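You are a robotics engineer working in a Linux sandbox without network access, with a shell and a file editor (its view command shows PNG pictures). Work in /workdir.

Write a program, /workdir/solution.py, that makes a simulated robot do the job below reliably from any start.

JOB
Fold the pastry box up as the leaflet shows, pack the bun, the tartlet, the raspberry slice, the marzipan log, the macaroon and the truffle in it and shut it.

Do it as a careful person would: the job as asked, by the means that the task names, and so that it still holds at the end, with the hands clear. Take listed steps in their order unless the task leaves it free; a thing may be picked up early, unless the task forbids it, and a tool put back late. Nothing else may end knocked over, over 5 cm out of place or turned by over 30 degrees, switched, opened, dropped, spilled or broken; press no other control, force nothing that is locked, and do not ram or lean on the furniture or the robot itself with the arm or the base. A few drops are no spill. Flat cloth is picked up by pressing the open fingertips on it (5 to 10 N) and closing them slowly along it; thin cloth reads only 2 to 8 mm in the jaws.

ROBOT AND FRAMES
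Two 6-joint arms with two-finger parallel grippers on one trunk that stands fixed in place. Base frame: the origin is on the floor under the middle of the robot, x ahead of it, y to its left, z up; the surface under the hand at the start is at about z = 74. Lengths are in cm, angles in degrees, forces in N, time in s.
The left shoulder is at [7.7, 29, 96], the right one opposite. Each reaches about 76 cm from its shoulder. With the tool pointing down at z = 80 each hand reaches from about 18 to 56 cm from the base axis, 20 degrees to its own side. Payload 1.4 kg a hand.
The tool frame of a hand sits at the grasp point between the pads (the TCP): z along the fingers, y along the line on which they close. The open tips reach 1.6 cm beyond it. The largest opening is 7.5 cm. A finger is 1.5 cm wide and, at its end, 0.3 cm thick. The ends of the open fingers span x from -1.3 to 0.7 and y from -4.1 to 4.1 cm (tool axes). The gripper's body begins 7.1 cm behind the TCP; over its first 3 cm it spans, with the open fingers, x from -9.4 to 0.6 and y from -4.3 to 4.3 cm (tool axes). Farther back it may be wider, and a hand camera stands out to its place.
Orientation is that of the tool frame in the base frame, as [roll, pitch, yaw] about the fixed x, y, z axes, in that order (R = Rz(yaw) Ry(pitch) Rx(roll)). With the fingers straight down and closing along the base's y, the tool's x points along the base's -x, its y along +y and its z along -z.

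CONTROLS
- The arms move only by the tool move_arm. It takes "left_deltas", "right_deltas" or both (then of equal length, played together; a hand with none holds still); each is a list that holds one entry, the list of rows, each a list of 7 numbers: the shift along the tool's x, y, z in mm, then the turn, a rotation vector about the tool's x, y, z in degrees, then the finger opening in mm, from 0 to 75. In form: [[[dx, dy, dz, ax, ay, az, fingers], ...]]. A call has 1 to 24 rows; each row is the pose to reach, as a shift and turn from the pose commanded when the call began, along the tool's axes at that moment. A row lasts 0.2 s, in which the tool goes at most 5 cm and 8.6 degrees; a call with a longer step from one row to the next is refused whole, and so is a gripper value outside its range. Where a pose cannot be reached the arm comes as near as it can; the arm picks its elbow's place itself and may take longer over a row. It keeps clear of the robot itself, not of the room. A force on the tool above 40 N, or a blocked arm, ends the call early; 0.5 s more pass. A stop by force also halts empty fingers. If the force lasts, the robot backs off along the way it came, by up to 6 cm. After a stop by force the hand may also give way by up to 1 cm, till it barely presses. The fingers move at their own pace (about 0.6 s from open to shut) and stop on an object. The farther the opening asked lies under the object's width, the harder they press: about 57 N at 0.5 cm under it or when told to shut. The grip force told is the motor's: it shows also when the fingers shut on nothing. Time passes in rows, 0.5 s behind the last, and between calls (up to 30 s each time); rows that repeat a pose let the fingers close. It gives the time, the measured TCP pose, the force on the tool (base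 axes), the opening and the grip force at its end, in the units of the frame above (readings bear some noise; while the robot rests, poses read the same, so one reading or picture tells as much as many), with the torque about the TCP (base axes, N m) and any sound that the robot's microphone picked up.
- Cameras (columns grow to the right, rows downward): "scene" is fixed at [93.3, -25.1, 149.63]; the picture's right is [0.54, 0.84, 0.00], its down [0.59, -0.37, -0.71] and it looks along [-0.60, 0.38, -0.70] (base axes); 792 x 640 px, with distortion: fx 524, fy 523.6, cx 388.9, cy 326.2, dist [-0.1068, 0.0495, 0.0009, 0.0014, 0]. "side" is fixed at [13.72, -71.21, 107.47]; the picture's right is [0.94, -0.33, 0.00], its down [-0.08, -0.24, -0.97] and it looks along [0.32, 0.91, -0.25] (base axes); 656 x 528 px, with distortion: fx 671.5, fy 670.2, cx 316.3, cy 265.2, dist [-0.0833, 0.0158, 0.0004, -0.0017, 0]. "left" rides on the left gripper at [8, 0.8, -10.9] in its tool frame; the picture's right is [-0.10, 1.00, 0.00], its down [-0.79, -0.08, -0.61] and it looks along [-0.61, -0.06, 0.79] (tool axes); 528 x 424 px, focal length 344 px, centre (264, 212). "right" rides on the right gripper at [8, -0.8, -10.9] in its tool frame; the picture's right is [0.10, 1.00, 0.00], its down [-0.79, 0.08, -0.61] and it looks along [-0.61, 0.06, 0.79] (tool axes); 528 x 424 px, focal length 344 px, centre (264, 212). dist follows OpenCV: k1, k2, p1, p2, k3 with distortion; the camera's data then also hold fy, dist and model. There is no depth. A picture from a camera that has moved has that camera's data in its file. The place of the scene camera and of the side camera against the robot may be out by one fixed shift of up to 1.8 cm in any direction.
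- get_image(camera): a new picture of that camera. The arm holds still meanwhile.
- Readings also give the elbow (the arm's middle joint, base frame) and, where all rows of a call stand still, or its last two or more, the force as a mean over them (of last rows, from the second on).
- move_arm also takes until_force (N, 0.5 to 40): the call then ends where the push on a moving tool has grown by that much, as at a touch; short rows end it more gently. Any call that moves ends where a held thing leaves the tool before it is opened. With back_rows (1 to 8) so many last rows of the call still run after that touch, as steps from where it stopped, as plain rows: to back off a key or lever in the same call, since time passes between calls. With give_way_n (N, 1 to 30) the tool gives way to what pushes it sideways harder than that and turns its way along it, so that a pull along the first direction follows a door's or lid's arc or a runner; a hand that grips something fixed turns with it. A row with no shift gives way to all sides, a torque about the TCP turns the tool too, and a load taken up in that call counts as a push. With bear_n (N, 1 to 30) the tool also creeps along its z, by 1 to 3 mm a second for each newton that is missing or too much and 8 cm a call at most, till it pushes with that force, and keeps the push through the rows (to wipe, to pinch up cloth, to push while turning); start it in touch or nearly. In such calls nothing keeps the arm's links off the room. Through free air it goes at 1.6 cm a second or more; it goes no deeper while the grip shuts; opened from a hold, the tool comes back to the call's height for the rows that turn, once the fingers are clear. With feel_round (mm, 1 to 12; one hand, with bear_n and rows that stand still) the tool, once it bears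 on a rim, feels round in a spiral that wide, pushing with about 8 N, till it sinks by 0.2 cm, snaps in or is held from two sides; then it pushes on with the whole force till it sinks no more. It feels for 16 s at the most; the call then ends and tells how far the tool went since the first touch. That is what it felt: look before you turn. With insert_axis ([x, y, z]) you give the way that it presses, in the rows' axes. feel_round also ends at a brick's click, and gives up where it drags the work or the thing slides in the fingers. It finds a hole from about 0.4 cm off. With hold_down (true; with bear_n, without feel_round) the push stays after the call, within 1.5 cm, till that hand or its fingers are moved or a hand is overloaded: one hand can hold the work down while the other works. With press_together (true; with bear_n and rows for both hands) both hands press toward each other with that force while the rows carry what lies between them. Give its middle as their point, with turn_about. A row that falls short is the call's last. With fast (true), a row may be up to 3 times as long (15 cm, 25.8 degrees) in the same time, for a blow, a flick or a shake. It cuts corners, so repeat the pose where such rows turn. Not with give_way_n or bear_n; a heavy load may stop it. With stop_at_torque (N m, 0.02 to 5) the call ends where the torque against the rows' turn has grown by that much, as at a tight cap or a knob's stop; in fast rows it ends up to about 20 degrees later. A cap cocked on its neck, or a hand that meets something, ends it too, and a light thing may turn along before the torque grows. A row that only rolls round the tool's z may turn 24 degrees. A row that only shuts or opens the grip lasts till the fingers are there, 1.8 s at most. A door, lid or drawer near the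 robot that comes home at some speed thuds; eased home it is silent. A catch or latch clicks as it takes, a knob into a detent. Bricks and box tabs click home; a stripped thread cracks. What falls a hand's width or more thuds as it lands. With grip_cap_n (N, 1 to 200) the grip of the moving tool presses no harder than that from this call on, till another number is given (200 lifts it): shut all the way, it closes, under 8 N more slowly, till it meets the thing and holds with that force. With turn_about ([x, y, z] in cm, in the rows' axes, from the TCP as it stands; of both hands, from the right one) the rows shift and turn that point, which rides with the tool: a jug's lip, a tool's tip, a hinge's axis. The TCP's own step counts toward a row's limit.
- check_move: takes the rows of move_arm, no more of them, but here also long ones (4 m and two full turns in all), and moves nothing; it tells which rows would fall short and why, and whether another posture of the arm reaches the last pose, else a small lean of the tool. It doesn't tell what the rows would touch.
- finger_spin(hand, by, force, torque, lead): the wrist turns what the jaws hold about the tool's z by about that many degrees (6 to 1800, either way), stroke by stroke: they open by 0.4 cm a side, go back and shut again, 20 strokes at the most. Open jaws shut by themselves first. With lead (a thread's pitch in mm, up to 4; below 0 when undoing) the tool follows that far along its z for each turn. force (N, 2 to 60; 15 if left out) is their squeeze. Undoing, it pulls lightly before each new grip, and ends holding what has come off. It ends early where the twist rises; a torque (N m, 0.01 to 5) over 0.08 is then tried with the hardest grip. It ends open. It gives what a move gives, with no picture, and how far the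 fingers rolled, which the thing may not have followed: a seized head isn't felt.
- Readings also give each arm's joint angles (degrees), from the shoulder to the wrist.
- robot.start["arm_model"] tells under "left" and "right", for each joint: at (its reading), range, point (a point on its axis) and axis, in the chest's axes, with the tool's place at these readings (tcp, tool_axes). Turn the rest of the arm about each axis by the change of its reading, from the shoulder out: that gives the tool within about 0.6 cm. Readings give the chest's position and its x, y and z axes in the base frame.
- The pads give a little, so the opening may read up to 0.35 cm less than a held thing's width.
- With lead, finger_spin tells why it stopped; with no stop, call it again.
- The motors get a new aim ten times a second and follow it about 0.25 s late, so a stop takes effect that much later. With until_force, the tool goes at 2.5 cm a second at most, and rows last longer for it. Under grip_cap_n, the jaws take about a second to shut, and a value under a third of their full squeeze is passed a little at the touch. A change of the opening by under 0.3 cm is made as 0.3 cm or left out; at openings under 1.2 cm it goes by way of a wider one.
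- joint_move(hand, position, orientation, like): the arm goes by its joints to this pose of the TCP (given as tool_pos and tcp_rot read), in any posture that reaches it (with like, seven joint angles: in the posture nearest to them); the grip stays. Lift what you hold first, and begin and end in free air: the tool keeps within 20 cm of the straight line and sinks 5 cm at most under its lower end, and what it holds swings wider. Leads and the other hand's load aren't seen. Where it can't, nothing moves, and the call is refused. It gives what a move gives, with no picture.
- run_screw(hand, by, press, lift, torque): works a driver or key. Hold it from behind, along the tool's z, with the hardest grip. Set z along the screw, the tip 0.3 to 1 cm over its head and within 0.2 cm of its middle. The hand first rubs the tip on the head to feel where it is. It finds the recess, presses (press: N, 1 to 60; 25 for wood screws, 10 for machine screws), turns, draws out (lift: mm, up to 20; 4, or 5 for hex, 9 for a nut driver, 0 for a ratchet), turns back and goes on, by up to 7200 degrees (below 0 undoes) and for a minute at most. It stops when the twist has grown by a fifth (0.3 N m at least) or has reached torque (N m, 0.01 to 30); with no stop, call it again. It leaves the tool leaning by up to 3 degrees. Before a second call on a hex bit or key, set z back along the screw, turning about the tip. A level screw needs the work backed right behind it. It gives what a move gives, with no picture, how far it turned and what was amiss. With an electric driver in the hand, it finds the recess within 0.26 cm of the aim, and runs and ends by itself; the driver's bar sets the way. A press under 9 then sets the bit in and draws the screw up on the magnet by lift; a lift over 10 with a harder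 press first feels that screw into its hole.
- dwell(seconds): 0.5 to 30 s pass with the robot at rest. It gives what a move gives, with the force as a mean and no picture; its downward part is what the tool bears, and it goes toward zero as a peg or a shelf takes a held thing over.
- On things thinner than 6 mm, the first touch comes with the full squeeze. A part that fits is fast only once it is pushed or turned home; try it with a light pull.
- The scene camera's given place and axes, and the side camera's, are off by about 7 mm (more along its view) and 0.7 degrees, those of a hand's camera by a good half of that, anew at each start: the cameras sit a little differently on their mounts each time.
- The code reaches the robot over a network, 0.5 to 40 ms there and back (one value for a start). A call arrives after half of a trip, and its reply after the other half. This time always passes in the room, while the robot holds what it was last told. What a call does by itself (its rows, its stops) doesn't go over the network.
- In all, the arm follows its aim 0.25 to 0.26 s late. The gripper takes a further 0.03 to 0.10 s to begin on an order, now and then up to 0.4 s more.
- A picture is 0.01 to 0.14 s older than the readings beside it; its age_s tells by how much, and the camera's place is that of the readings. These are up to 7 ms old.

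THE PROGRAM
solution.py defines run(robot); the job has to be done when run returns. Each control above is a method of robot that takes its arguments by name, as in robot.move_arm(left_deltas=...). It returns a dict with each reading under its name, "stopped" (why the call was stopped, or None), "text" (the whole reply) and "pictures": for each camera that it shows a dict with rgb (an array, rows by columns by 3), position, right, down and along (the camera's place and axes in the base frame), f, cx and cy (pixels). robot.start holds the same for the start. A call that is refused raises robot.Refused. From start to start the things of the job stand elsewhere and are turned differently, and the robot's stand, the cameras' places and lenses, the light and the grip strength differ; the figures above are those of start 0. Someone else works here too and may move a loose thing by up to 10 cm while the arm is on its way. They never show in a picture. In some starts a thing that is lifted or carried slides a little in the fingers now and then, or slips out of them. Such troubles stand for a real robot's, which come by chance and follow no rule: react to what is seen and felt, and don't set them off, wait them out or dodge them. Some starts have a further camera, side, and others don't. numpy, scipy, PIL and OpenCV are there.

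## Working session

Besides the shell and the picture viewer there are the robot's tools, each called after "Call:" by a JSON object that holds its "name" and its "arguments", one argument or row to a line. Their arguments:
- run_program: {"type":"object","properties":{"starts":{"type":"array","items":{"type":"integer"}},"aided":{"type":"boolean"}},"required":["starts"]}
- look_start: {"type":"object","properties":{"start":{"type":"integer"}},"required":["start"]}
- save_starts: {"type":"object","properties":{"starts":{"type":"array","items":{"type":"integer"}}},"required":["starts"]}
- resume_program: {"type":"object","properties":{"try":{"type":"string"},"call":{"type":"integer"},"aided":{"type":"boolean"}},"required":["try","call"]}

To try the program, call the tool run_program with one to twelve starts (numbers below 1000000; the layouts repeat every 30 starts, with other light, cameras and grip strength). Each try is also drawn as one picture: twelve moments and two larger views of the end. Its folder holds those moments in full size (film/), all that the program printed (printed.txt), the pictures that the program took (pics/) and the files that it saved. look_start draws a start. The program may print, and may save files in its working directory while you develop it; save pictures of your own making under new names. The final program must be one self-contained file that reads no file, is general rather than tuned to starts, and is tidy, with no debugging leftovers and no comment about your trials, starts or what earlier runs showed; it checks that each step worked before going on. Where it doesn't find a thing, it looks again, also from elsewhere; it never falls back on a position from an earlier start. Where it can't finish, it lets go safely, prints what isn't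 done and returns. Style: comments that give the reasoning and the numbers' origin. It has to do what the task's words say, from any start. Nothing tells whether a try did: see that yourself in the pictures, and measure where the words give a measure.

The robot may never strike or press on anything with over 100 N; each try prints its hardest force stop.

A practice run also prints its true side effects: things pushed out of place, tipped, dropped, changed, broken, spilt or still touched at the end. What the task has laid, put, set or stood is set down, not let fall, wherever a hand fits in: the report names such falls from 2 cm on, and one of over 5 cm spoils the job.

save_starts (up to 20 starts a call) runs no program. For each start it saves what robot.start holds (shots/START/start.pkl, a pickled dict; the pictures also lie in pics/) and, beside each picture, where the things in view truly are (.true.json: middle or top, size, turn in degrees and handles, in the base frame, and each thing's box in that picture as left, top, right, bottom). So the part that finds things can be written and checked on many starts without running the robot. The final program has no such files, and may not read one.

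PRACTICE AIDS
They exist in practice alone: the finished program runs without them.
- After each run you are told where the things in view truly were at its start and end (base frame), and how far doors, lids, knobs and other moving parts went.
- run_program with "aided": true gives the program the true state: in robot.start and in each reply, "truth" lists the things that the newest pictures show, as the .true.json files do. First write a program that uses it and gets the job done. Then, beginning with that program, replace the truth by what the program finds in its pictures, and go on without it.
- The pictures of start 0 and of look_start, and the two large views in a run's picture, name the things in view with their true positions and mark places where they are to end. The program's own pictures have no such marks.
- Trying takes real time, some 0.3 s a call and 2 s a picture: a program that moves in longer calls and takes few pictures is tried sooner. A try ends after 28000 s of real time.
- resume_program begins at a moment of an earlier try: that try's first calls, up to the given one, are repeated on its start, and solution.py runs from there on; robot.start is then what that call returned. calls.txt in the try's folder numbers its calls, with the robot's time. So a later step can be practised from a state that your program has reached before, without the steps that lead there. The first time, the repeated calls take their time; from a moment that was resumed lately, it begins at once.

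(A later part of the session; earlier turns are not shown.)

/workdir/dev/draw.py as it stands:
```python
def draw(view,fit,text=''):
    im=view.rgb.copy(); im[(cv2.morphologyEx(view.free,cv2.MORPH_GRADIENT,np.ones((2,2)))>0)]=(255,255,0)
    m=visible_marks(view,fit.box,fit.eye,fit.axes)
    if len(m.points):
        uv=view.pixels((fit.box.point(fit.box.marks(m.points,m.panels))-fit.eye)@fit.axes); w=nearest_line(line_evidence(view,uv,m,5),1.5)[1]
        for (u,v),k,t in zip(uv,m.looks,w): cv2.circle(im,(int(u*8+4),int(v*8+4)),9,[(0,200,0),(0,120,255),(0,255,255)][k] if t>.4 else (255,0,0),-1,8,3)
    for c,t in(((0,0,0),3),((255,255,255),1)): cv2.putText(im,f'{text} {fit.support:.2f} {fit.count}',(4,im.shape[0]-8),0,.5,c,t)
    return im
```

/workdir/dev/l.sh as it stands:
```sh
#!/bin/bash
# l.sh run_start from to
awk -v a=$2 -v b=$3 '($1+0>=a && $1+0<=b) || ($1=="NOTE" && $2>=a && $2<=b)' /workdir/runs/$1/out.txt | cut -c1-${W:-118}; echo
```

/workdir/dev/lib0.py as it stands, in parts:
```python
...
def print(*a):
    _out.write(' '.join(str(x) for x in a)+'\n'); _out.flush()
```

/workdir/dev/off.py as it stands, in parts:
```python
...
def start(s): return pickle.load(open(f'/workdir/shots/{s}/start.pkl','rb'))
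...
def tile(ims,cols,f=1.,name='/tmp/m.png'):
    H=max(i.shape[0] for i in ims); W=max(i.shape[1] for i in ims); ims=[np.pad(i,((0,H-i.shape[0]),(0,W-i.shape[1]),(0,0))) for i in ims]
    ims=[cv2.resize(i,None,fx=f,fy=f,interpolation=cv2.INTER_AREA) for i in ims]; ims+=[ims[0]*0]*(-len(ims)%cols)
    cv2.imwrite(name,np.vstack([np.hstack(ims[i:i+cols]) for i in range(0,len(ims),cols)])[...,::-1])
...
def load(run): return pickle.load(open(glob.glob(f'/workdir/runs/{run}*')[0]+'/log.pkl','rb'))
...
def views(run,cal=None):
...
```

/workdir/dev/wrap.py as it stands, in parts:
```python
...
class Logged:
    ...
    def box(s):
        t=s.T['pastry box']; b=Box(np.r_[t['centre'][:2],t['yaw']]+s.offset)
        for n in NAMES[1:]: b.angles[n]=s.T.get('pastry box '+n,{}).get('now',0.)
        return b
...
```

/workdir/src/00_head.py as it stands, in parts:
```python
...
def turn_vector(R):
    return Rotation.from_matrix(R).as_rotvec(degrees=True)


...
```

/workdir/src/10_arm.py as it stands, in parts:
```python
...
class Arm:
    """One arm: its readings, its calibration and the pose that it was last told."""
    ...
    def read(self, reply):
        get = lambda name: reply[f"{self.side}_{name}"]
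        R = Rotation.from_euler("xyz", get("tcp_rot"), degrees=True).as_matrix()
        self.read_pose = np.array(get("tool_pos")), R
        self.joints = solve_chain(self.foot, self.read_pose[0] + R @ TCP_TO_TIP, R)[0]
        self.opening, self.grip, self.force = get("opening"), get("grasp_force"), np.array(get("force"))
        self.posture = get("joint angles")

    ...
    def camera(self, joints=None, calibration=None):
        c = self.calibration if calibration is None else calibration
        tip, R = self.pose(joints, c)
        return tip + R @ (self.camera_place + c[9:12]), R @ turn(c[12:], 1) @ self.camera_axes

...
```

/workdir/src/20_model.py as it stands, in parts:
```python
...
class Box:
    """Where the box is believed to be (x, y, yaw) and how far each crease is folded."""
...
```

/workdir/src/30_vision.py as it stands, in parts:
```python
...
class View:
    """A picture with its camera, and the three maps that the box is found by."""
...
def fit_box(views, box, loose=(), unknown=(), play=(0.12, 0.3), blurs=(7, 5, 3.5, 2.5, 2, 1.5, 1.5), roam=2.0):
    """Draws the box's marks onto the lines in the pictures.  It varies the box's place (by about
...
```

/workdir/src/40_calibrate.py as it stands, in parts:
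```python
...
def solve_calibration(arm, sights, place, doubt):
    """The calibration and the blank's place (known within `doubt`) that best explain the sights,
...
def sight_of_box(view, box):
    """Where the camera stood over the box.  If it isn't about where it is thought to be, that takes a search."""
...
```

Call:
{"name": "resume_program", "arguments": {
  "try": "069_start13",
  "call": 433,
  "aided": true
}}

```text
start 13: the program ran to its end; ended at 1064 s after 16 calls; force stops 0; side effects: gift is still touched; picture: runs/070_start13/film.png
truly, at the start (base frame, cm): pastry box middle [45.7, 24.9, 74.1], turned -1.0 degrees; bun middle [53.2, -25.6, 75.8], turned 120.0 degrees; pastry box inside top [45.7, 25.0, 74.3], turned -1.0 degrees; tartlet middle [48.4, -17.3, 75.6], turned 120.0 degrees; raspberry slice middle [60.6, -21.3, 75.7], turned 120.0 degrees; marzipan log middle [55.7, -13.0, 75.9], turned 120.0 degrees; macaroon middle [67.9, -17.0, 75.9], turned 120.0 degrees; truffle middle [63.1, -8.7, 75.9], turned 120.0 degrees; pastry box left front ear middle [33.9, 14.4, 74.1], turned to -0.0 degrees (shut 90.0, open 0.0); pastry box inner wall middle [45.3, 8.9, 74.1], turned to -0.0 degrees (shut 90.0, open 0.0); pastry box wall top middle [45.3, 11.5, 74.1], turned to -0.0 degrees (shut 90.0, open 0.0); pastry box front wall middle [45.4, 14.3, 74.1], turned to -0.0 degrees (shut 90.0, open 0.0); pastry box left side middle [34.1, 25.2, 74.1], turned to 0.0 degrees (shut 90.0, open 0.0); pastry box right front ear middle [57.0, 13.8, 74.1], turned to -0.0 degrees (shut 90.0, open 0.0); pastry box left back ear middle [34.4, 35.7, 74.1], turned to 0.0 degrees (shut 90.0, open 0.0); pastry box right side middle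 [57.2, 24.6, 74.1], turned to 0.0 degrees (shut 90.0, open 0.0)
truly, at the end (base frame, cm): pastry box middle [38.7, 23.7, 74.1], turned -4.0 degrees; bun middle [53.2, -25.6, 75.8], turned 120.0 degrees; pastry box inside top [38.7, 23.8, 74.3], turned -4.0 degrees; tartlet middle [48.4, -17.3, 75.6], turned 120.0 degrees; raspberry slice middle [60.6, -21.3, 75.7], turned 120.0 degrees; marzipan log middle [55.7, -13.0, 75.9], turned 120.0 degrees; macaroon middle [67.9, -17.0, 75.9], turned 120.0 degrees; truffle middle [63.1, -8.7, 75.9], turned 120.0 degrees; pastry box wall top middle [38.2, 15.8, 79.0], turned to 80.9 degrees (shut 90.0, open 0.0); pastry box inner wall middle [38.2, 16.2, 76.7], turned to 98.1 degrees (shut 90.0, open 0.0); pastry box front wall middle [38.2, 15.5, 76.6], turned to 89.5 degrees (shut 90.0, open 0.0); pastry box left back ear middle [32.7, 31.9, 76.6], turned to 89.3 degrees (shut 90.0, open 0.0); pastry box left side middle [29.5, 24.3, 76.6], turned to 88.7 degrees (shut 90.0, open 0.0); pastry box back wall middle [39.4, 34.2, 74.2], turned to 0.1 degrees (shut 90.0, open 0.0); pastry box right back ear middle [45.7, 31.1, 76.6], turned to 89.7 degrees (shut 90.0, open 0.0); pastry box right side middle [47.9, 23.1, 76.6], turned to 88.7 degrees (shut 90.0, open 0.0)
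truly, parts that move: pastry box left front ear turns from 90 (shut) to 0 (open) degrees: -0 at the start, -0 to 89.6 on the way, 89.6 at the end; pastry box inner wall turns from 90 (shut) to 0 (open) degrees: -0 at the start, -0 to 108.9 on the way, 98.1 at the end; pastry box wall top turns from 90 (shut) to 0 (open) degrees: -0 at the start, -0 to 86.8 on the way, 80.9 at the end; pastry box front wall turns from 90 (shut) to 0 (open) degrees: -0 at the start, -0 to 89.9 on the way, 89.5 at the end; pastry box left side turns from 90 (shut) to 0 (open) degrees: 0 at the start, 0 to 89.7 on the way, 88.7 at the end; pastry box right front ear turns from 90 (shut) to 0 (open) degrees: -0 at the start, -0 to -0 on the way, -0 at the end; pastry box left back ear turns from 90 (shut) to 0 (open) degrees: 0 at the start, 0 to 89.3 on the way, 89.3 at the end; pastry box right side turns from 90 (shut) to 0 (open) degrees: 0 at the start, 0 to 88.7 on the way, 88.7 at the end
```

```bash
cd /workdir; cat runs/070*/out.txt | cut -c1-110
```

```text
434 r -0.2,-7.9,2.87 z30,0 o2.01 g0 f-1,-3,-1 F=90 T=78.1 I=100.8 rS=78 rFE=90 rBE=90 rW=1 lS=89 lFE=90 lBE=89
435 r -0.3,-7.9,2.78 z29,0 o0.90 g36 f-1,-2,-0 I=101.8
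down 4
436 r -0.2,-8.0,2.61 z29,0 o0.90 g36 f-6,-12,5
down 6
437 r -0.4,-7.9,2.56 z29,0 o0.90 g37 f1,5,8
down 8
438 r -0.4,-7.9,2.46 z29,1 o0.90 g36 f2,5,10
down 8
439 r -0.5,-7.8,2.41 z29,1 o0.90 g36 f2,4,12
440 r -0.5,-7.8,2.41 z29,1 o0.90 g37 f1,3,12
441 r -0.4,-8.1,1.47 z29,-0 o2.39 g0 f-2,-4,-1 I=100.3
442 r -0.2,-7.0,5.29 z29,38 o0.00 g45 f-3,-3,2 T=79.2
down 0
443 r -0.1,-6.9,4.99 z29,38 o0.00 g45 f-2,-3,2 I=99.5
444 r -0.2,-6.8,5.01 z29,38 o0.00 g45 f-1,-2,1
down 4
   NOTE 445 heard: click, click
445 r -0.2,-6.8,4.80 z29,38 o0.00 g45 f0,-0,4 T=80.6 I=98.4
446 r -0.2,-6.8,4.80 z29,38 o0.00 g44 f0,0,5
down 8
447 r -0.3,-6.9,4.60 z29,38 o0.00 g45 f0,-0,9
448 r -0.3,-6.9,4.60 z29,38 o0.00 g44 f-0,-1,9
down 12
   NOTE 449 stopped in row 6 (right hand): the arm was blocked (hand on something outside); the commanded pose
449 r 0.0,-6.3,5.47 z29,40 o0.00 g44 f-0,-0,1
!!Traceback (most recent call last):
  File "solution.py", line 1775, in run
    try: main(job)
         ~~~~^^^^^
  File "solution.py", line 1833, in main
    say('down',d); job.act(arm,[at(-6.7,4.6,45,0,0,d)],.15); job.wait(1)
                   ~~~~~~~^^^^^^^^^^^^^^^^^^^^^^^^^^^^^^^^^
  File "solution.py", line 1429, in act
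    self.move(arm, [self.box.step(step) for step in steps], pace, **options)
    ~~~~~~~~~^^^^^^^^^^^^^^^^^^^^^^^^^^^^^^^^^^^^^^^^^^^^^^^^^^^^^^^^^^^^^^^
  File "solution.py", line 296, in move
    raise Trouble(reply["stopped"])
<run_path>.Trouble: stopped in row 6 (right hand): the arm was blocked (hand on something outside); the comman

END 449 1064.2
```

```bash
cd /workdir; W=125 bash dev/l.sh 066_start14 674 716; grep '^>>' runs/066_start14/out.txt | tail -12 | cut -c1-150; grep '^>>' runs/066_start7/out.txt | tail -22 | cut -c1-150
```

```text
674 l -2.0,-1.9,23.59 z6,8 o0.00 g46 f-4,3,-2
675 l 0.9,-4.1,17.28 z1,14 o0.00 g46 f3,-1,2
677 l -13.1,24.6,21.87 z-0,0 o0.00 g46 f3,1,2
678 r 0.5,-10.3,8.15 z1,45 o0.00 g42 f-5,-1,2
680 r 0.2,-10.4,4.98 z1,45 o0.00 g42 f4,2,0
681 r -0.2,-10.6,4.52 z0,45 o0.00 g42 f0,-1,-1
682 r -0.1,-8.8,3.96 z0,45 o0.00 g42 f-3,-2,-0
683 l 0.4,24.9,22.63 z27,-18 o0.00 g46 f-0,-0,1
685 l 0.3,24.9,22.49 z26,-18 o0.00 g46 f0,-0,1
686 l -0.0,20.9,12.41 z26,-44 o0.00 g46 f3,5,-2
687 l 0.3,3.5,11.92 z27,-30 o0.00 g46 f5,3,1 L=35 @37.9,20.3,0.8 t0
688 l 0.3,0.9,9.18 z27,-27 o0.00 g46 f3,3,1 L=60
689 l 0.3,0.3,8.06 z27,-27 o0.00 g46 f0,2,-0 L=69
690 r -0.3,-9.7,7.43 z0,45 o0.00 g42 f1,-0,-2
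691 r 0.1,-6.7,8.30 z1,45 o0.00 g42 f-4,-5,0 L=72 LF=87 @37.9,21.1,0.8 t0
692 l 0.4,-0.8,7.63 z30,-26 o0.00 g46 f-5,4,10 L=74 @38.8,21.1,-0.2 t0
692 r -0.9,-7.5,5.85 z-1,44 o0.00 g42 f-1,-3,2
693 l -0.1,-0.6,8.73 z27,-26 o0.00 g46 f3,0,-2 L=72 LF=79 @38.1,21.5,-0.2 t0
694 l -0.1,-0.7,8.61 z28,-26 o0.00 g45 f2,2,4 @38.4,21.5,-0.2 t0
695 r -0.4,-10.8,8.01 z-0,44 o0.00 g42 f2,1,-2 L=71
696 r -0.5,-6.9,8.78 z-0,45 o0.00 g42 f-1,-1,-0
697 l -0.0,-1.2,7.46 z28,-27 o0.00 g46 f-5,4,12 L=77 LF=77
697 r -0.5,-7.0,7.29 z-0,46 o0.00 g42 f-4,-5,5
698 l -1.0,-0.8,8.70 z27,-27 o0.00 g46 f2,-1,-2
699 l -0.9,-0.8,8.55 z27,-27 o0.00 g46 f-1,-0,-0
700 r -0.5,-11.0,8.51 z-0,45 o0.00 g42 f-4,-3,-1 L=74 lS=89 @38.6,21.8,-0.2 t0
701 r -0.6,-7.1,9.28 z-0,45 o0.00 g42 f-3,-3,0
702 l -0.6,-1.8,6.57 z27,-27 o0.00 g46 f-1,0,5 L=82 LF=62
702 r -0.6,-7.3,6.38 z-0,45 o0.00 g42 f-2,-1,2
703 l -0.6,-1.9,6.19 z27,-27 o0.00 g46 f-1,1,5 L=84 LF=51
704 r -0.9,-10.3,6.02 z-0,44 o0.00 g42 f2,3,-2
705 l -0.6,-1.8,5.62 z29,-30 o0.00 g46 f-3,-0,9 T=82 I=98 L=87 LF=25 @40.0,21.0,-0.2 t0
706 l -0.6,-1.8,5.62 z29,-30 o0.00 g47 f-2,1,9
707 l -0.9,-1.5,6.00 z28,-28 o0.00 g46 f1,-0,-1 L=86 LF=43 @39.5,21.2,-0.2 t0
708 r -1.2,-14.0,8.74 z0,45 o0.00 g42 f4,3,-2
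709 l -1.5,-0.7,10.41 z26,-27 o0.00 g46 f-4,0,-1 L=67 LF=46 @39.3,20.7,0.8 t0
710 r -15.9,-65.8,22.03 z-0,0 o0.00 g42 f3,-1,1 B=84
711 l -8.3,-0.8,17.40 z11,9 o0.00 g46 f1,-1,2 L=52 lBE=88 @39.3,20.3,1.8 t0
713 l -5.6,12.7,23.85 z2,-5 o0.00 g46 f-3,-1,-2 B=51 rBE=89
714 l -1.8,17.4,17.25 z0,-14 o0.00 g46 f1,-1,2

>> 600 look @37.3,21.7,1 err 0.0,0.2,0.0 LF=21/20 s0.87
>> 600 overfold H0,28f1 4 21 141
>> 615 look @37.4,21.9,1 err 0.1,0.2,-0.2 LF=59/57 s0.88
>> 615 overfold H0,28f1 4 59 141
>> 630 look @37.9,20.9,0 err 0.0,0.2,-0.3 LF=80/78 s0.86
>> 631 hold_down right (-1, 12, -2.5, -22)
>> 636 lift_lid 1
>> 652 look @37.9,20.9,0 err 0.0,0.0,-0.4 B=20/21 L=-1/-1 s0.90
>> 653 hold_down right (-1, 12, -2.5, -22)
>> 658 raise_back 0
>> 676 look @38.0,20.9,0 err 0.1,0.0,-0.5 B=43/43 L=9/9 s0.86
>> 677 shut_lid 0 (-1, 0)
>> 95 pinch_up H-9,0f-1 5 0
>> Trouble in pinch_up stopped in row 1 (left hand): the force on the tool passed its limit at 40 N (the readings are from after the 
>> 111 look @39.1,20.0,22 err -0.0,0.1,0.1 lS=-1/1 s0.93
>> 111 pinch_up H-9,0f-1 5 -1
>> Trouble in pinch_up stopped in row 2 (left hand): the force on the tool passed its limit at 40 N (the readings are from after the 
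>> 127 look @39.0,20.0,22 err -0.0,0.0,-0.1 lS=-1/1 s0.92
>> 127 pinch_up H-9,0f-1 5 -1
>> 148 look @39.4,20.2,23 err 0.0,0.0,0.3 lS=21/21 s0.94
>> 148 overfold H-9,0f-1 5 21 141
>> 162 look @38.9,20.0,22 err -0.3,-0.1,-0.3 lS=61/56 s0.80
>> 162 overfold H-9,0f-1 5 61 141
>> 176 look @39.5,20.2,23 err 0.0,0.0,-0.3 lS=80/81 s0.94
>> comfort -1.71
>> plan 1.10
>> 176 slide H-9,0f-1 [38. 29.  5.] 20
>> 189 look @38.0,29.2,4 err 0.1,0.1,0.1 s0.89
>> 210 cal right False [0. 0. 0. 0. 0. 0. 0. 0. 0.]
>> 217 look @38.0,29.2,4 err 0.1,0.0,0.1 s0.89
>> 236 cal right False [0. 0. 0. 0. 0. 0. 0. 0. 0.]
>> 243 look @38.0,29.2,4 err 0.1,0.1,0.1 s0.90
>> 262 cal right False [0. 0. 0. 0. 0. 0. 0. 0. 0.]
>> 269 look @38.0,29.2,4 err 0.1,0.1,0.2 s0.90
```

```bash
cd /workdir; cat dev/t9.py dev/off.py; W=100 bash dev/l.sh 066_start7 188 211
```

```text
exec(open('/workdir/dev/off.py').read())
run,a,b=sys.argv[1],int(sys.argv[2]),int(sys.argv[3]); log=load(run); ims=[]; sights=[]; cal=np.zeros(15)
for n,c,v,tb,arm in views(run):
    if a<=n<=b and c=='right':
        st=log[n-log[0][0]][4]; box=Box(st['place'],st['angles'])
        fit=sight_of_blank(v,box,len(sights)>2)
        if fit.support>.65:
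            sights.append((v,fit)); cal,place,mis=solve_calibration(arm,sights,box.place,[.01]*3)
        print(n,'tip',v.tip,'support %.2f count %d'%(fit.support,fit.count),'mis',mis if sights else '',cal[:9].round(1))
        ims.append(draw(v,fit,str(n)))
tile(ims,3,.8)
# offline: real modules + helpers
import sys,glob,json,pickle,time,os
exec(''.join(open(f).read() for f in sorted(glob.glob('/workdir/src/*.py'))))
np.set_printoptions(precision=2, suppress=True, linewidth=170)
if os.path.exists('/tmp/m.png'): os.remove('/tmp/m.png')
def start(s): return pickle.load(open(f'/workdir/shots/{s}/start.pkl','rb'))
def truths(s):
    T={}
    for f in glob.glob(f'/workdir/shots/{s}/pics/*.true.json'):
        for t in json.load(open(f))['things']: T[t['name']]=t
    return T
def tile(ims,cols,f=1.,name='/tmp/m.png'):
    H=max(i.shape[0] for i in ims); W=max(i.shape[1] for i in ims); ims=[np.pad(i,((0,H-i.shape[0]),(0,W-i.shape[1]),(0,0))) for i in ims]
    ims=[cv2.resize(i,None,fx=f,fy=f,interpolation=cv2.INTER_AREA) for i in ims]; ims+=[ims[0]*0]*(-len(ims)%cols)
    cv2.imwrite(name,np.vstack([np.hstack(ims[i:i+cols]) for i in range(0,len(ims),cols)])[...,::-1])
exec(open('/workdir/dev/draw.py').read())
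def load(run): return pickle.load(open(glob.glob(f'/workdir/runs/{run}*')[0]+'/log.pkl','rb'))
def tbox(T):
    t=T['pastry box']; b=Box((*t['centre'][:2],t['yaw']))
    for n in NAMES[1:]: b.angles[n]=T.get('pastry box '+n,{}).get('now',0.)
    return b
def views(run,cal=None):
    "yield n,camera,view,true box,arm"
    log=load(run); s=int(glob.glob(f'/workdir/runs/{run}*')[0].split('start')[-1])%30; st=start(s); A={h:Arm(h,st) for h in('left','right')}
    for n,name,k,rep,state,T in log:
        if name=='get_image':
            c=k['camera']; arm=A.get(c)
            if arm: arm.calibration=(state['cal'] if cal is None else log[cal][4]['cal'])[c=='right']
            if n==log[0][0]: continue
            yield n,c,View(rep['pictures'][c],arm,[a for a in A.values() if a is not arm]),(tbox(T) if 'pastry box' in T else None),arm
        elif 'left_tool_pos' in rep:
            for a in A.values(): a.read(rep)
188 l -9.4,-5.3,17.08 z12,6 o0.00 g40 f5,-1,2
190 l -12.2,17.2,21.70 z0,0 o0.00 g40 f-2,-4,-2
191 r -18.8,-73.4,21.84 z-0,-0 o0.00 g40 f-1,0,0
192 r -18.8,-73.4,21.84 z-0,-0 o0.00 g40 f0,0,-1
193 r -3.9,-6.4,11.38 z12,33 o0.00 g40 f-2,-2,0
195 r -9.0,-2.8,14.95 z21,18 o0.00 g40 f4,7,1
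197 r -3.0,-9.7,15.82 z-5,36 o0.00 g40 f2,2,0
199 r -7.8,-10.8,13.01 z6,29 o0.00 g40 f1,2,-0
201 r -5.6,-13.5,12.23 z24,16 o0.00 g40 f-0,-3,-1
203 r -3.8,-9.0,10.37 z25,12 o0.00 g40 f4,8,1
205 r -0.3,-10.3,9.70 z15,22 o0.00 g40 f2,4,0
207 r 3.6,-14.3,12.33 z6,30 o0.00 g40 f3,3,0
209 r -1.7,-9.2,10.40 z26,23 o0.00 g40 f2,2,0
211 r 4.5,-58.9,15.73 z16,-4 o0.00 g39 f6,0,0
```

```bash
cd /workdir; cat > dev/t9.py <<'E'
exec(open('/workdir/dev/off.py').read())
run,a,b=sys.argv[1],int(sys.argv[2]),int(sys.argv[3]); log=load(run); ims=[]; sights=[]; cal=np.zeros(15)
for n,c,v,tb,arm in views(run):
    if a<=n<=b and c=='right':
        st=log[n-log[0][0]][4]; box=Box(st['place'],st['angles'])
        fit=sight_of_box(v,box)
        print(n,'tip',v.tip,'support %.2f count %d'%(fit.support,fit.count),'eye shift',fit.eye-v.eye,turn_vector(fit.axes@v.axes.T))
        ims.append(draw(v,fit,str(n)))
print({k:round(x) for k,x in box.angles.items() if x},{k:round(x) for k,x in tb.angles.items() if abs(x)>1})
tile(ims,3,.8)
E
python dev/t9.py 066_start7 193 211
```

```text
194 tip [34.46 22.5  85.53] support 0.51 count 160 eye shift [ 1.24 -3.17 -1.23] [2.36 1.31 3.  ]
196 tip [29.11 25.7  89.1 ] support 0.65 count 224 eye shift [ 1.26 -2.08 -0.45] [-1.94  1.71  3.56]
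198 tip [35.58 19.26 89.97] support 0.45 count 269 eye shift [-1.44 -1.85 -1.62] [-0.38 -3.57  3.62]
200 tip [30.89 17.83 87.16] support 0.67 count 452 eye shift [ 1.23 -0.96 -0.47] [-2.57  0.34  1.94]
202 tip [33.32 15.28 86.38] support 0.41 count 266 eye shift [ 1.81 -2.94 -1.07] [-1.01 -1.63  7.44]
204 tip [34.78 19.87 84.52] support 0.34 count 278 eye shift [ 1.16 -0.96  1.24] [-1.13  3.79  5.45]
206 tip [38.33 18.83 83.85] support 0.34 count 379 eye shift [-2.09 -1.46  1.25] [-0.38 -0.37  1.29]
208 tip [42.59 15.15 86.48] support 0.33 count 390 eye shift [-0.51  0.33  0.54] [-0.65 -2.19  0.94]
210 tip [36.86 19.89 84.55] support 0.33 count 291 eye shift [ 0.18 -1.69  0.72] [0.48 1.   3.82]
{'right side': 83, 'left side': 80} {'right side': 82, 'left side': 80, 'left front ear': -1, 'left back ear': -1}
```

View /tmp/m.png

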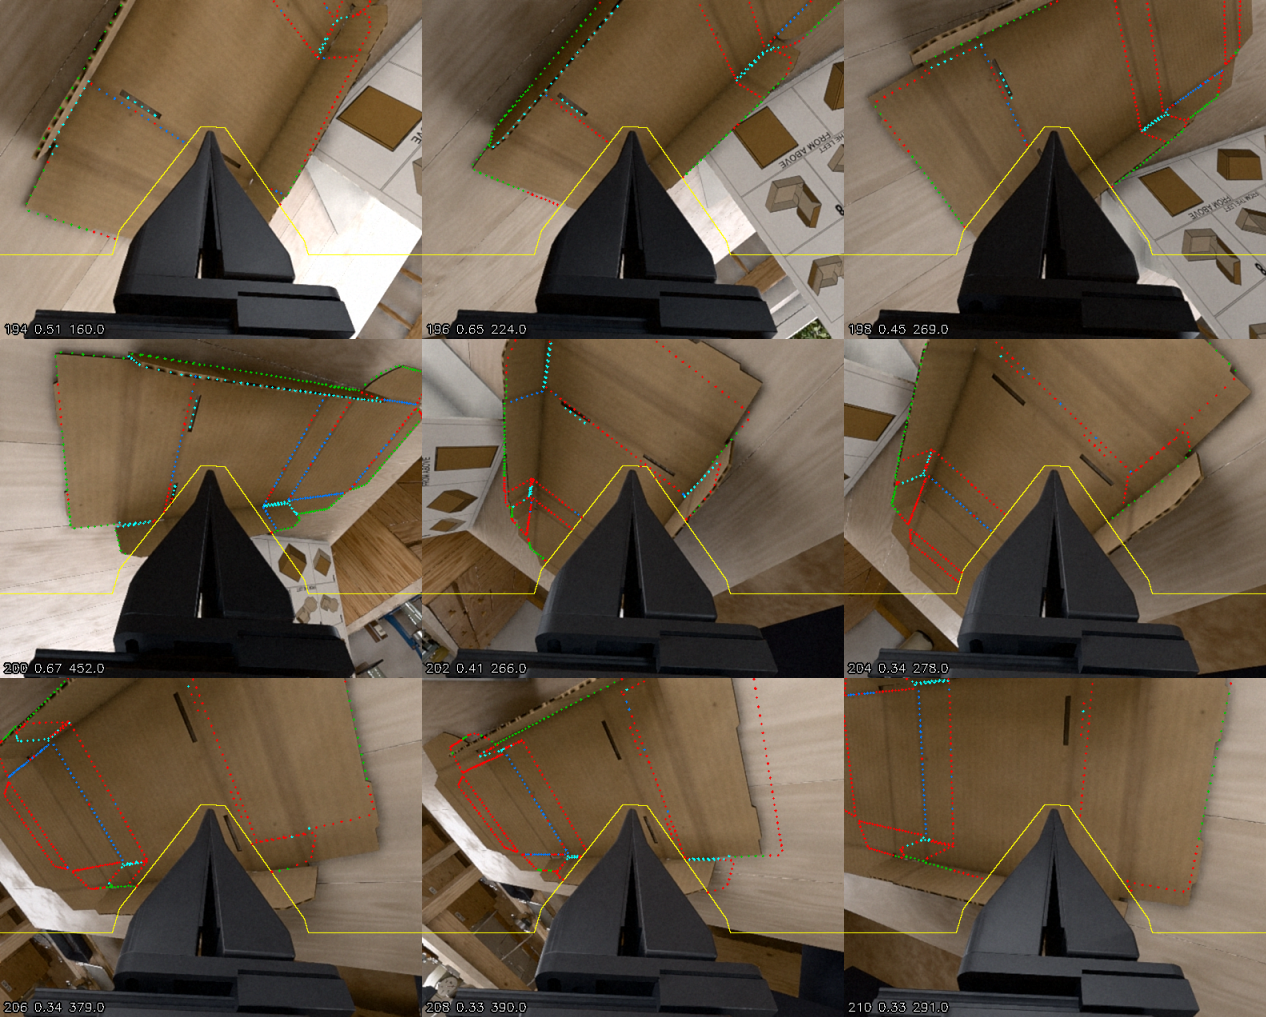

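```bash
cd /workdir; cat > dev/t9.py <<'E'
exec(open('/workdir/dev/off.py').read())
run,a,b=sys.argv[1],int(sys.argv[2]),int(sys.argv[3]); log=load(run); ims=[]; V=[]
for n,c,v,tb,arm in views(run):
    if a<=n<=b and c=='right':
        st=log[n-log[0][0]][4]; box=Box(st['place'],st['angles']); V.append(v); A=arm
E0=[(v.eye,v.axes) for v in V]; A.calibration=np.zeros(15)
for r in range(4):
    t=time.time(); S=[(v,sight_of_box(v,box)) for v in V]; print([round(f.support,2) for _,f in S],round(time.time()-t))
    G=[(v,f) for v,f in S if f.support>.6]
    A.calibration,pl,mis=solve_calibration(A,G,box.place,[.01]*3); print(A.calibration.round(1),mis.round(1))
    for v in V: v.eye,v.axes=A.camera(v.joints)
for v,(e,ax) in zip(V,E0): print(v.eye-e,turn_vector(v.axes@ax.T))
tile([draw(v,f,'') for v,f in S],3,.8)
E
python dev/t9.py 066_start7 193 211; grep -h ' cal ' runs/06[256]*/out.txt | cut -c1-90
```

```text
[np.float64(0.51), np.float64(0.65), np.float64(0.45), np.float64(0.67), np.float64(0.41), np.float64(0.34), np.float64(0.34), np.float64(0.33), np.float64(0.33)] 5
[-0.   0.1  0.1  2.5  0.1  2.4  1.3 -0.1 -0.1 -0.2 -0.   0.   0.3  0.1 -0. ] [1.9 0.4]
[np.float64(0.92), np.float64(0.93), np.float64(0.88), np.float64(0.91), np.float64(0.89), np.float64(0.9), np.float64(0.88), np.float64(0.78), np.float64(0.87)] 2
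[ 0.   0.7 -0.   1.7 -0.5  2.6  0.5 -0.7  0.1 -0.6  0.2  0.7  0.  -0.2 -0.1] [1.  0.1 0.6 0.8 0.4 0.6 1.1 5.1 0.5]
[np.float64(0.94), np.float64(0.92), np.float64(0.88), np.float64(0.91), np.float64(0.89), np.float64(0.91), np.float64(0.88), np.float64(0.88), np.float64(0.87)] 1
[-0.1  0.6  0.   1.7 -0.5  2.7  0.3 -0.8  0.1 -0.6  0.2  0.8  0.1 -0.2 -0.1] [1.  0.2 0.5 0.8 0.4 0.7 0.8 0.4 0.4]
[np.float64(0.94), np.float64(0.93), np.float64(0.88), np.float64(0.91), np.float64(0.89), np.float64(0.91), np.float64(0.88), np.float64(0.88), np.float64(0.87)] 1
[-0.1  0.6  0.   1.7 -0.5  2.7  0.3 -0.8  0.1 -0.6  0.2  0.8  0.  -0.2 -0.1] [1.  0.2 0.5 0.8 0.5 0.7 0.8 0.4 0.4]
[ 0.59 -1.13 -1.92] [-2.71 -0.55  1.82]
[ 0.84 -1.55 -1.78] [-3.3  -0.45  2.06]
[ 0.59 -0.92 -1.59] [-1.74 -0.41  1.91]
[ 0.98 -0.95 -1.13] [-2.33 -0.51  2.01]
[ 0.63 -0.24 -0.63] [-3.17 -0.34  2.16]
[ 0.54 -0.21 -0.81] [-3.26 -0.19  2.24]
[-0.01 -0.22 -1.14] [-2.75 -0.24  2.21]
[-0.26 -0.21 -1.11] [-2.09 -0.12  2.15]
[ 0.   -0.22 -1.44] [-3.3  -0.43  1.97]
>> 20 cal left True [ 0.1 -0.6  0.6 -3.9 -1.2 -1.4 -0.9  0.2 -0.2]
>> 262 cal right True [-0.1 -0.1  0.2 -1.8 -0.4 -0.5 -0.6  0.4 -0.4]
>> 20 cal left True [-0.1 -0.4  0.7  2.4  0.5 -0.6 -0.   0.1 -0.4]
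>> 271 cal right False [0. 0. 0. 0. 0. 0. 0. 0. 0.]
>> 289 cal right False [0. 0. 0. 0. 0. 0. 0. 0. 0.]
>> 307 cal right False [0. 0. 0. 0. 0. 0. 0. 0. 0.]
>> 20 cal left True [-0.  -0.4  0.6 -0.4  0.9 -2.4  0.8  0.2 -0.2]
>> 216 cal right False [0. 0. 0. 0. 0. 0. 0. 0. 0.]
>> 225 cal right False [0. 0. 0. 0. 0. 0. 0. 0. 0.]
>> 234 cal right False [0. 0. 0. 0. 0. 0. 0. 0. 0.]
>> 20 cal left True [-0.2 -0.2  0.  -1.1  2.1  1.  -0.7 -1.3 -0.4]
>> 206 cal right False [0. 0. 0. 0. 0. 0. 0. 0. 0.]
>> 224 cal right False [0. 0. 0. 0. 0. 0. 0. 0. 0.]
>> 242 cal right False [0. 0. 0. 0. 0. 0. 0. 0. 0.]
>> 21 cal left True [ 0.1 -0.5  1.2 -4.8 -1.5 -1.2 -0.9  0.3  0.3]
>> 21 cal left True [-0.  -0.3  0.7  2.2  0.5 -0.7 -0.1  0.2 -0.1]
>> 219 cal right True [-0.8  0.2 -0.  -4.2 -0.6  0.6 -3.9  0.5  0.2]
>> 21 cal left True [ 0.  -0.5  0.9 -0.7  1.  -2.7  0.8  0.2  0. ]
>> 199 cal right True [-0.9  0.2  0.2 -1.8  1.9  0.3 -0.5  0.4  0.1]
>> 21 cal left True [-0.2 -0.3  1.  -2.   2.1  0.8 -0.6 -1.3  0.1]
>> 21 cal left True [ 0.1 -0.4  0.7  3.8 -0.7 -2.8  1.3  0.7 -0.3]
>> 243 cal right True [-0.2  0.2 -0.4  3.6 -2.4  1.4 -0.1  1.3 -0.1]
>> 21 cal left True [ 0.1 -0.4  1.1 -4.8 -1.5 -1.2 -0.9  0.3  0.3]
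>> 164 cal right True [-0.6 -0.1  0.1 -1.8 -0.6  0.4 -0.9  0.5 -0.2]
>> 21 cal left True [-0.  -0.2  0.6  2.2  0.5 -0.7 -0.1  0.2 -0.2]
>> 224 cal right True [-0.4  0.1  0.2 -4.4 -0.6  0.4 -3.5  0.3  0.3]
>> 21 cal left True [ 0.  -0.5  0.8 -0.7  1.  -2.7  0.7  0.2  0.1]
>> 188 cal right True [-0.9 -0.   0.2 -2.1  2.   0.4 -0.6 -0.3  0.1]
>> 20 cal left True [ 0.1 -0.4  1.6 -0.7 -1.3  2.9  0.1 -0.1  0.3]
>> 156 cal right True [-1.  -0.   0.6 -1.2 -0.8  2.1 -1.7  0.1  0. ]
>> 21 cal left True [-0.2 -0.5  0.9 -1.8  2.1  0.8 -0.6 -1.3 -0. ]
>> 210 cal right False [0. 0. 0. 0. 0. 0. 0. 0. 0.]
>> 236 cal right False [0. 0. 0. 0. 0. 0. 0. 0. 0.]
>> 262 cal right False [0. 0. 0. 0. 0. 0. 0. 0. 0.]
```

```bash
cd /workdir; mkdir -p cals; cat > dev/cals.py <<'E'
exec(open('/workdir/dev/off.py').read())
import re
for d in sorted(sum([glob.glob(f'/workdir/runs/{a}*') for a in sys.argv[1:]],[])):
    run=d.split('/')[-1]; ends=[(int(m[1]),m[2]) for m in re.finditer(r'>> (\d+) cal (\w+)',open(d+'/out.txt').read())]
    if not ends: continue
    log=load(run); V=[(n,c,v.picture,getattr(v,'joints',None),v.free.astype(np.uint8)) for n,c,v,tb,arm in views(run) if any(e-24<=n<=e and c==h for e,h in ends)]; done=set()
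    for e,h in ends:
        if h in done: continue
        done.add(h); S=[x for x in V if x[1]==h and x[0]<=e][-9:]; st=log[S[0][0]-log[0][0]][4]
        pickle.dump((h,S,st['place'],st['angles']),open(f'/workdir/cals/{run}_{h}.pkl','wb')); print(run,h,len(S))
    del log,V
E
python dev/cals.py 062 065 066 | wc -l
cat > dev/t13.py <<'E'
exec(open('/workdir/dev/off.py').read())
def getset(f):
    h,S,place,angles=pickle.load(open(f,'rb')); arm=Arm(h,start(0)); V=[]
    for n,c,p,j,free in S:
        arm.joints=j; v=View(p,arm); v.free=free.astype(np.float32); V.append(v)
    return arm,V,Box(place,angles)
if __name__=='__main__':
  B=(7,5,3.5,2.5,2,1.5,1.5)
  for f in sorted(glob.glob('/workdir/cals/*%s*'%(sys.argv[1] if len(sys.argv)>1 else ''))):
    arm,V,box=getset(f); out=[]
    for fn in (lambda v:sight_of_box(v,box),lambda v:fit_box([v],box,play=(1.2,3),roam=.01,blurs=(20,20,14,14,10,10)+B),lambda v:fit_box([v],box,play=(2,5),roam=.01,blurs=(30,30,20,20,14,14,10,10)+B)):
        t=time.time(); s=np.array([fn(v).support for v in V]); out.append(f'{(s>.8).sum()}/{(s>.6).sum()} {time.time()-t:.1f}s')
    print(f.split('/')[-1][:-4],*out,sep='  ')
E
python dev/t13.py
```

```text
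26
062_start14_left  9/9 0.9s  9/9 1.9s  9/9 2.4s
062_start14_right  5/5 2.2s  5/5 1.0s  5/5 1.3s
062_start22_left  9/9 3.8s  9/9 1.9s  9/9 2.5s
062_start22_right  3/4 2.2s  4/4 0.9s  4/4 1.4s
062_start26_left  9/9 2.3s  9/9 1.9s  9/9 2.4s
062_start26_right  1/1 0.5s  1/1 0.3s  1/1 0.4s
062_start7_left  8/9 3.9s  9/9 1.9s  9/9 2.4s
062_start7_right  1/3 2.4s  5/5 1.0s  4/4 1.2s
065_start14_left  8/8 1.8s  9/9 2.1s  9/9 2.6s
065_start22_left  9/9 4.7s  9/9 2.0s  9/9 2.8s
065_start22_right  4/6 4.7s  8/9 2.1s  8/9 2.7s
065_start26_left  9/9 3.0s  9/9 2.1s  9/9 2.6s
065_start26_right  7/8 3.0s  7/9 2.3s  7/9 2.9s
065_start7_left  7/8 4.7s  7/8 2.1s  6/7 2.9s
066_start13_left  5/7 3.8s  9/9 2.0s  9/9 2.2s
066_start13_right  3/5 4.1s  9/9 2.2s  9/9 2.8s
066_start14_left  8/8 1.4s  9/9 2.1s  9/9 3.0s
066_start14_right  9/9 3.1s  9/9 2.4s  9/9 3.2s
066_start22_left  9/9 4.9s  9/9 2.2s  9/9 2.8s
066_start22_right  3/4 4.7s  8/9 2.5s  9/9 3.2s
066_start26_left  9/9 3.1s  9/9 2.2s  9/9 2.9s
066_start26_right  6/9 2.8s  6/9 2.5s  6/9 3.2s
066_start3_left  9/9 2.3s  9/9 2.3s  9/9 3.1s
066_start3_right  9/9 1.5s  9/9 2.3s  9/9 3.2s
066_start7_left  9/9 5.0s  8/8 2.4s  7/7 3.0s
066_start7_right  0/2 5.0s  7/7 2.4s  7/8 3.1s
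```

```bash
cd /workdir; for s in 14 26 22 3 13; do echo "-- $s"; grep -E '^>> (comfort|plan|[0-9]+ (slide|look|pinch|overf|flatt|scoop|hold_d))' runs/066_start$s/out.txt | awk '/look/{p=$4} /comfort/{c=$3} /plan/{pl=$3; getline; print p,c,pl,$3,$5,$6,$7,$8,$9}' | cut -c1-80 | tr '\n' ';'; echo; done
```

```text
-- 14
@42.4,24.0,-86 -3.74 1.15 slide [36. 31. -2.] 68 ;@36.5,31.2,-3 0.37 1.17 slide [40. 28. 6.] 13 ;@40.5,28.5,6 0.43 1.09 slide [37. 27. 3.] 8 ;@38.4,27.5,3 0.43 1.09 slide [37. 27. -0.] 5 ;@37.8,27.3,-0 0.43 1.23 slide [37. 27. -3.] 5 ;@37.1,27.6,-3 -1.31 1.23 slide [34. 26. 6.] 11 ;@34.9,25.7,6 -1.61 1.33 slide [38. 22. -6.] 14 ;@39.1,21.5,-10 -1.90 1.32 slide [37. 21. -1.] 8 ;
-- 26
@46.9,26.2,12 -2.86 1.33 slide [40. 29. 15.] 16 ;@40.0,29.1,15 0.30 1.26 slide [40. 28. -3.] 10 ;@40.8,28.7,-3 -0.51 1.39 slide [39. 29. -6.] 6 ;@39.4,29.0,-6 -1.62 0.95 slide [38. 22. -6.] 11 ;@39.6,21.9,-4 -0.13 0.95 slide [39. 22. -7.] 5 ;@39.0,22.1,-7 0.28 1.02 slide [38. 22. -7.] 4 ;@38.8,27.5,-8 -1.59 1.09 slide [ 39. 20. -11.] 11;@39.8,26.0,-11 -1.61 1.23 slide [ 39. 21. -11.] 9;@39.9,25.8,-11 -1.62 1.09 slide [ 39. 21. -11.] 9;@39.4,20.5,-11 0.53 1.11 slide [ 38. 21. -11.] 4;@39.5,20.2,-13 -1.16 1.24 slide [38. 22. -1.] 10 ;
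-- 22
@41.6,15.2,-15 -2.47 1.67 slide [38. 22. -3.] 18 ;@36.8,22.3,-4 -1.92 1.10 slide [40. 22. 17.] 13 ;@40.5,22.2,17 -0.95 1.15 slide [38. 22. -1.] 11 ;@39.1,23.2,-0 -0.01 1.24 slide [37. 22. -0.] 6 ;@37.9,22.5,1 -0.69 1.12 slide [38. 23. -5.] 5 ;@39.2,22.0,-9 -0.96 1.80 slide [37. 22. -0.] 8 ;@35.9,20.8,7 0.01 1.80 slide [37. 22. 1.] 7 ;
-- 3
@37.5,30.4,-105 -4.77 1.33 slide [37. 29. -0.] 62 ;@36.4,29.4,-1 -2.02 1.26 slide [36. 23. 2.] 10 ;@39.6,26.7,-11 -1.57 1.80 slide [37. 22. 1.] 15 ;@37.3,21.9,1 -1.17 1.27 slide [38. 22. -5.] 6 ;@39.4,20.8,-13 -1.38 1.29 slide [37. 22. -1.] 10 ;
-- 13
@46.1,25.7,-1 -2.81 1.36 slide [41. 23. 11.] 15 ;@39.7,22.4,10 0.51 1.11 slide [41. 22. 13.] 5 ;@41.1,22.2,13 -0.95 1.13 slide [37. 23. -5.] 14 ;
```

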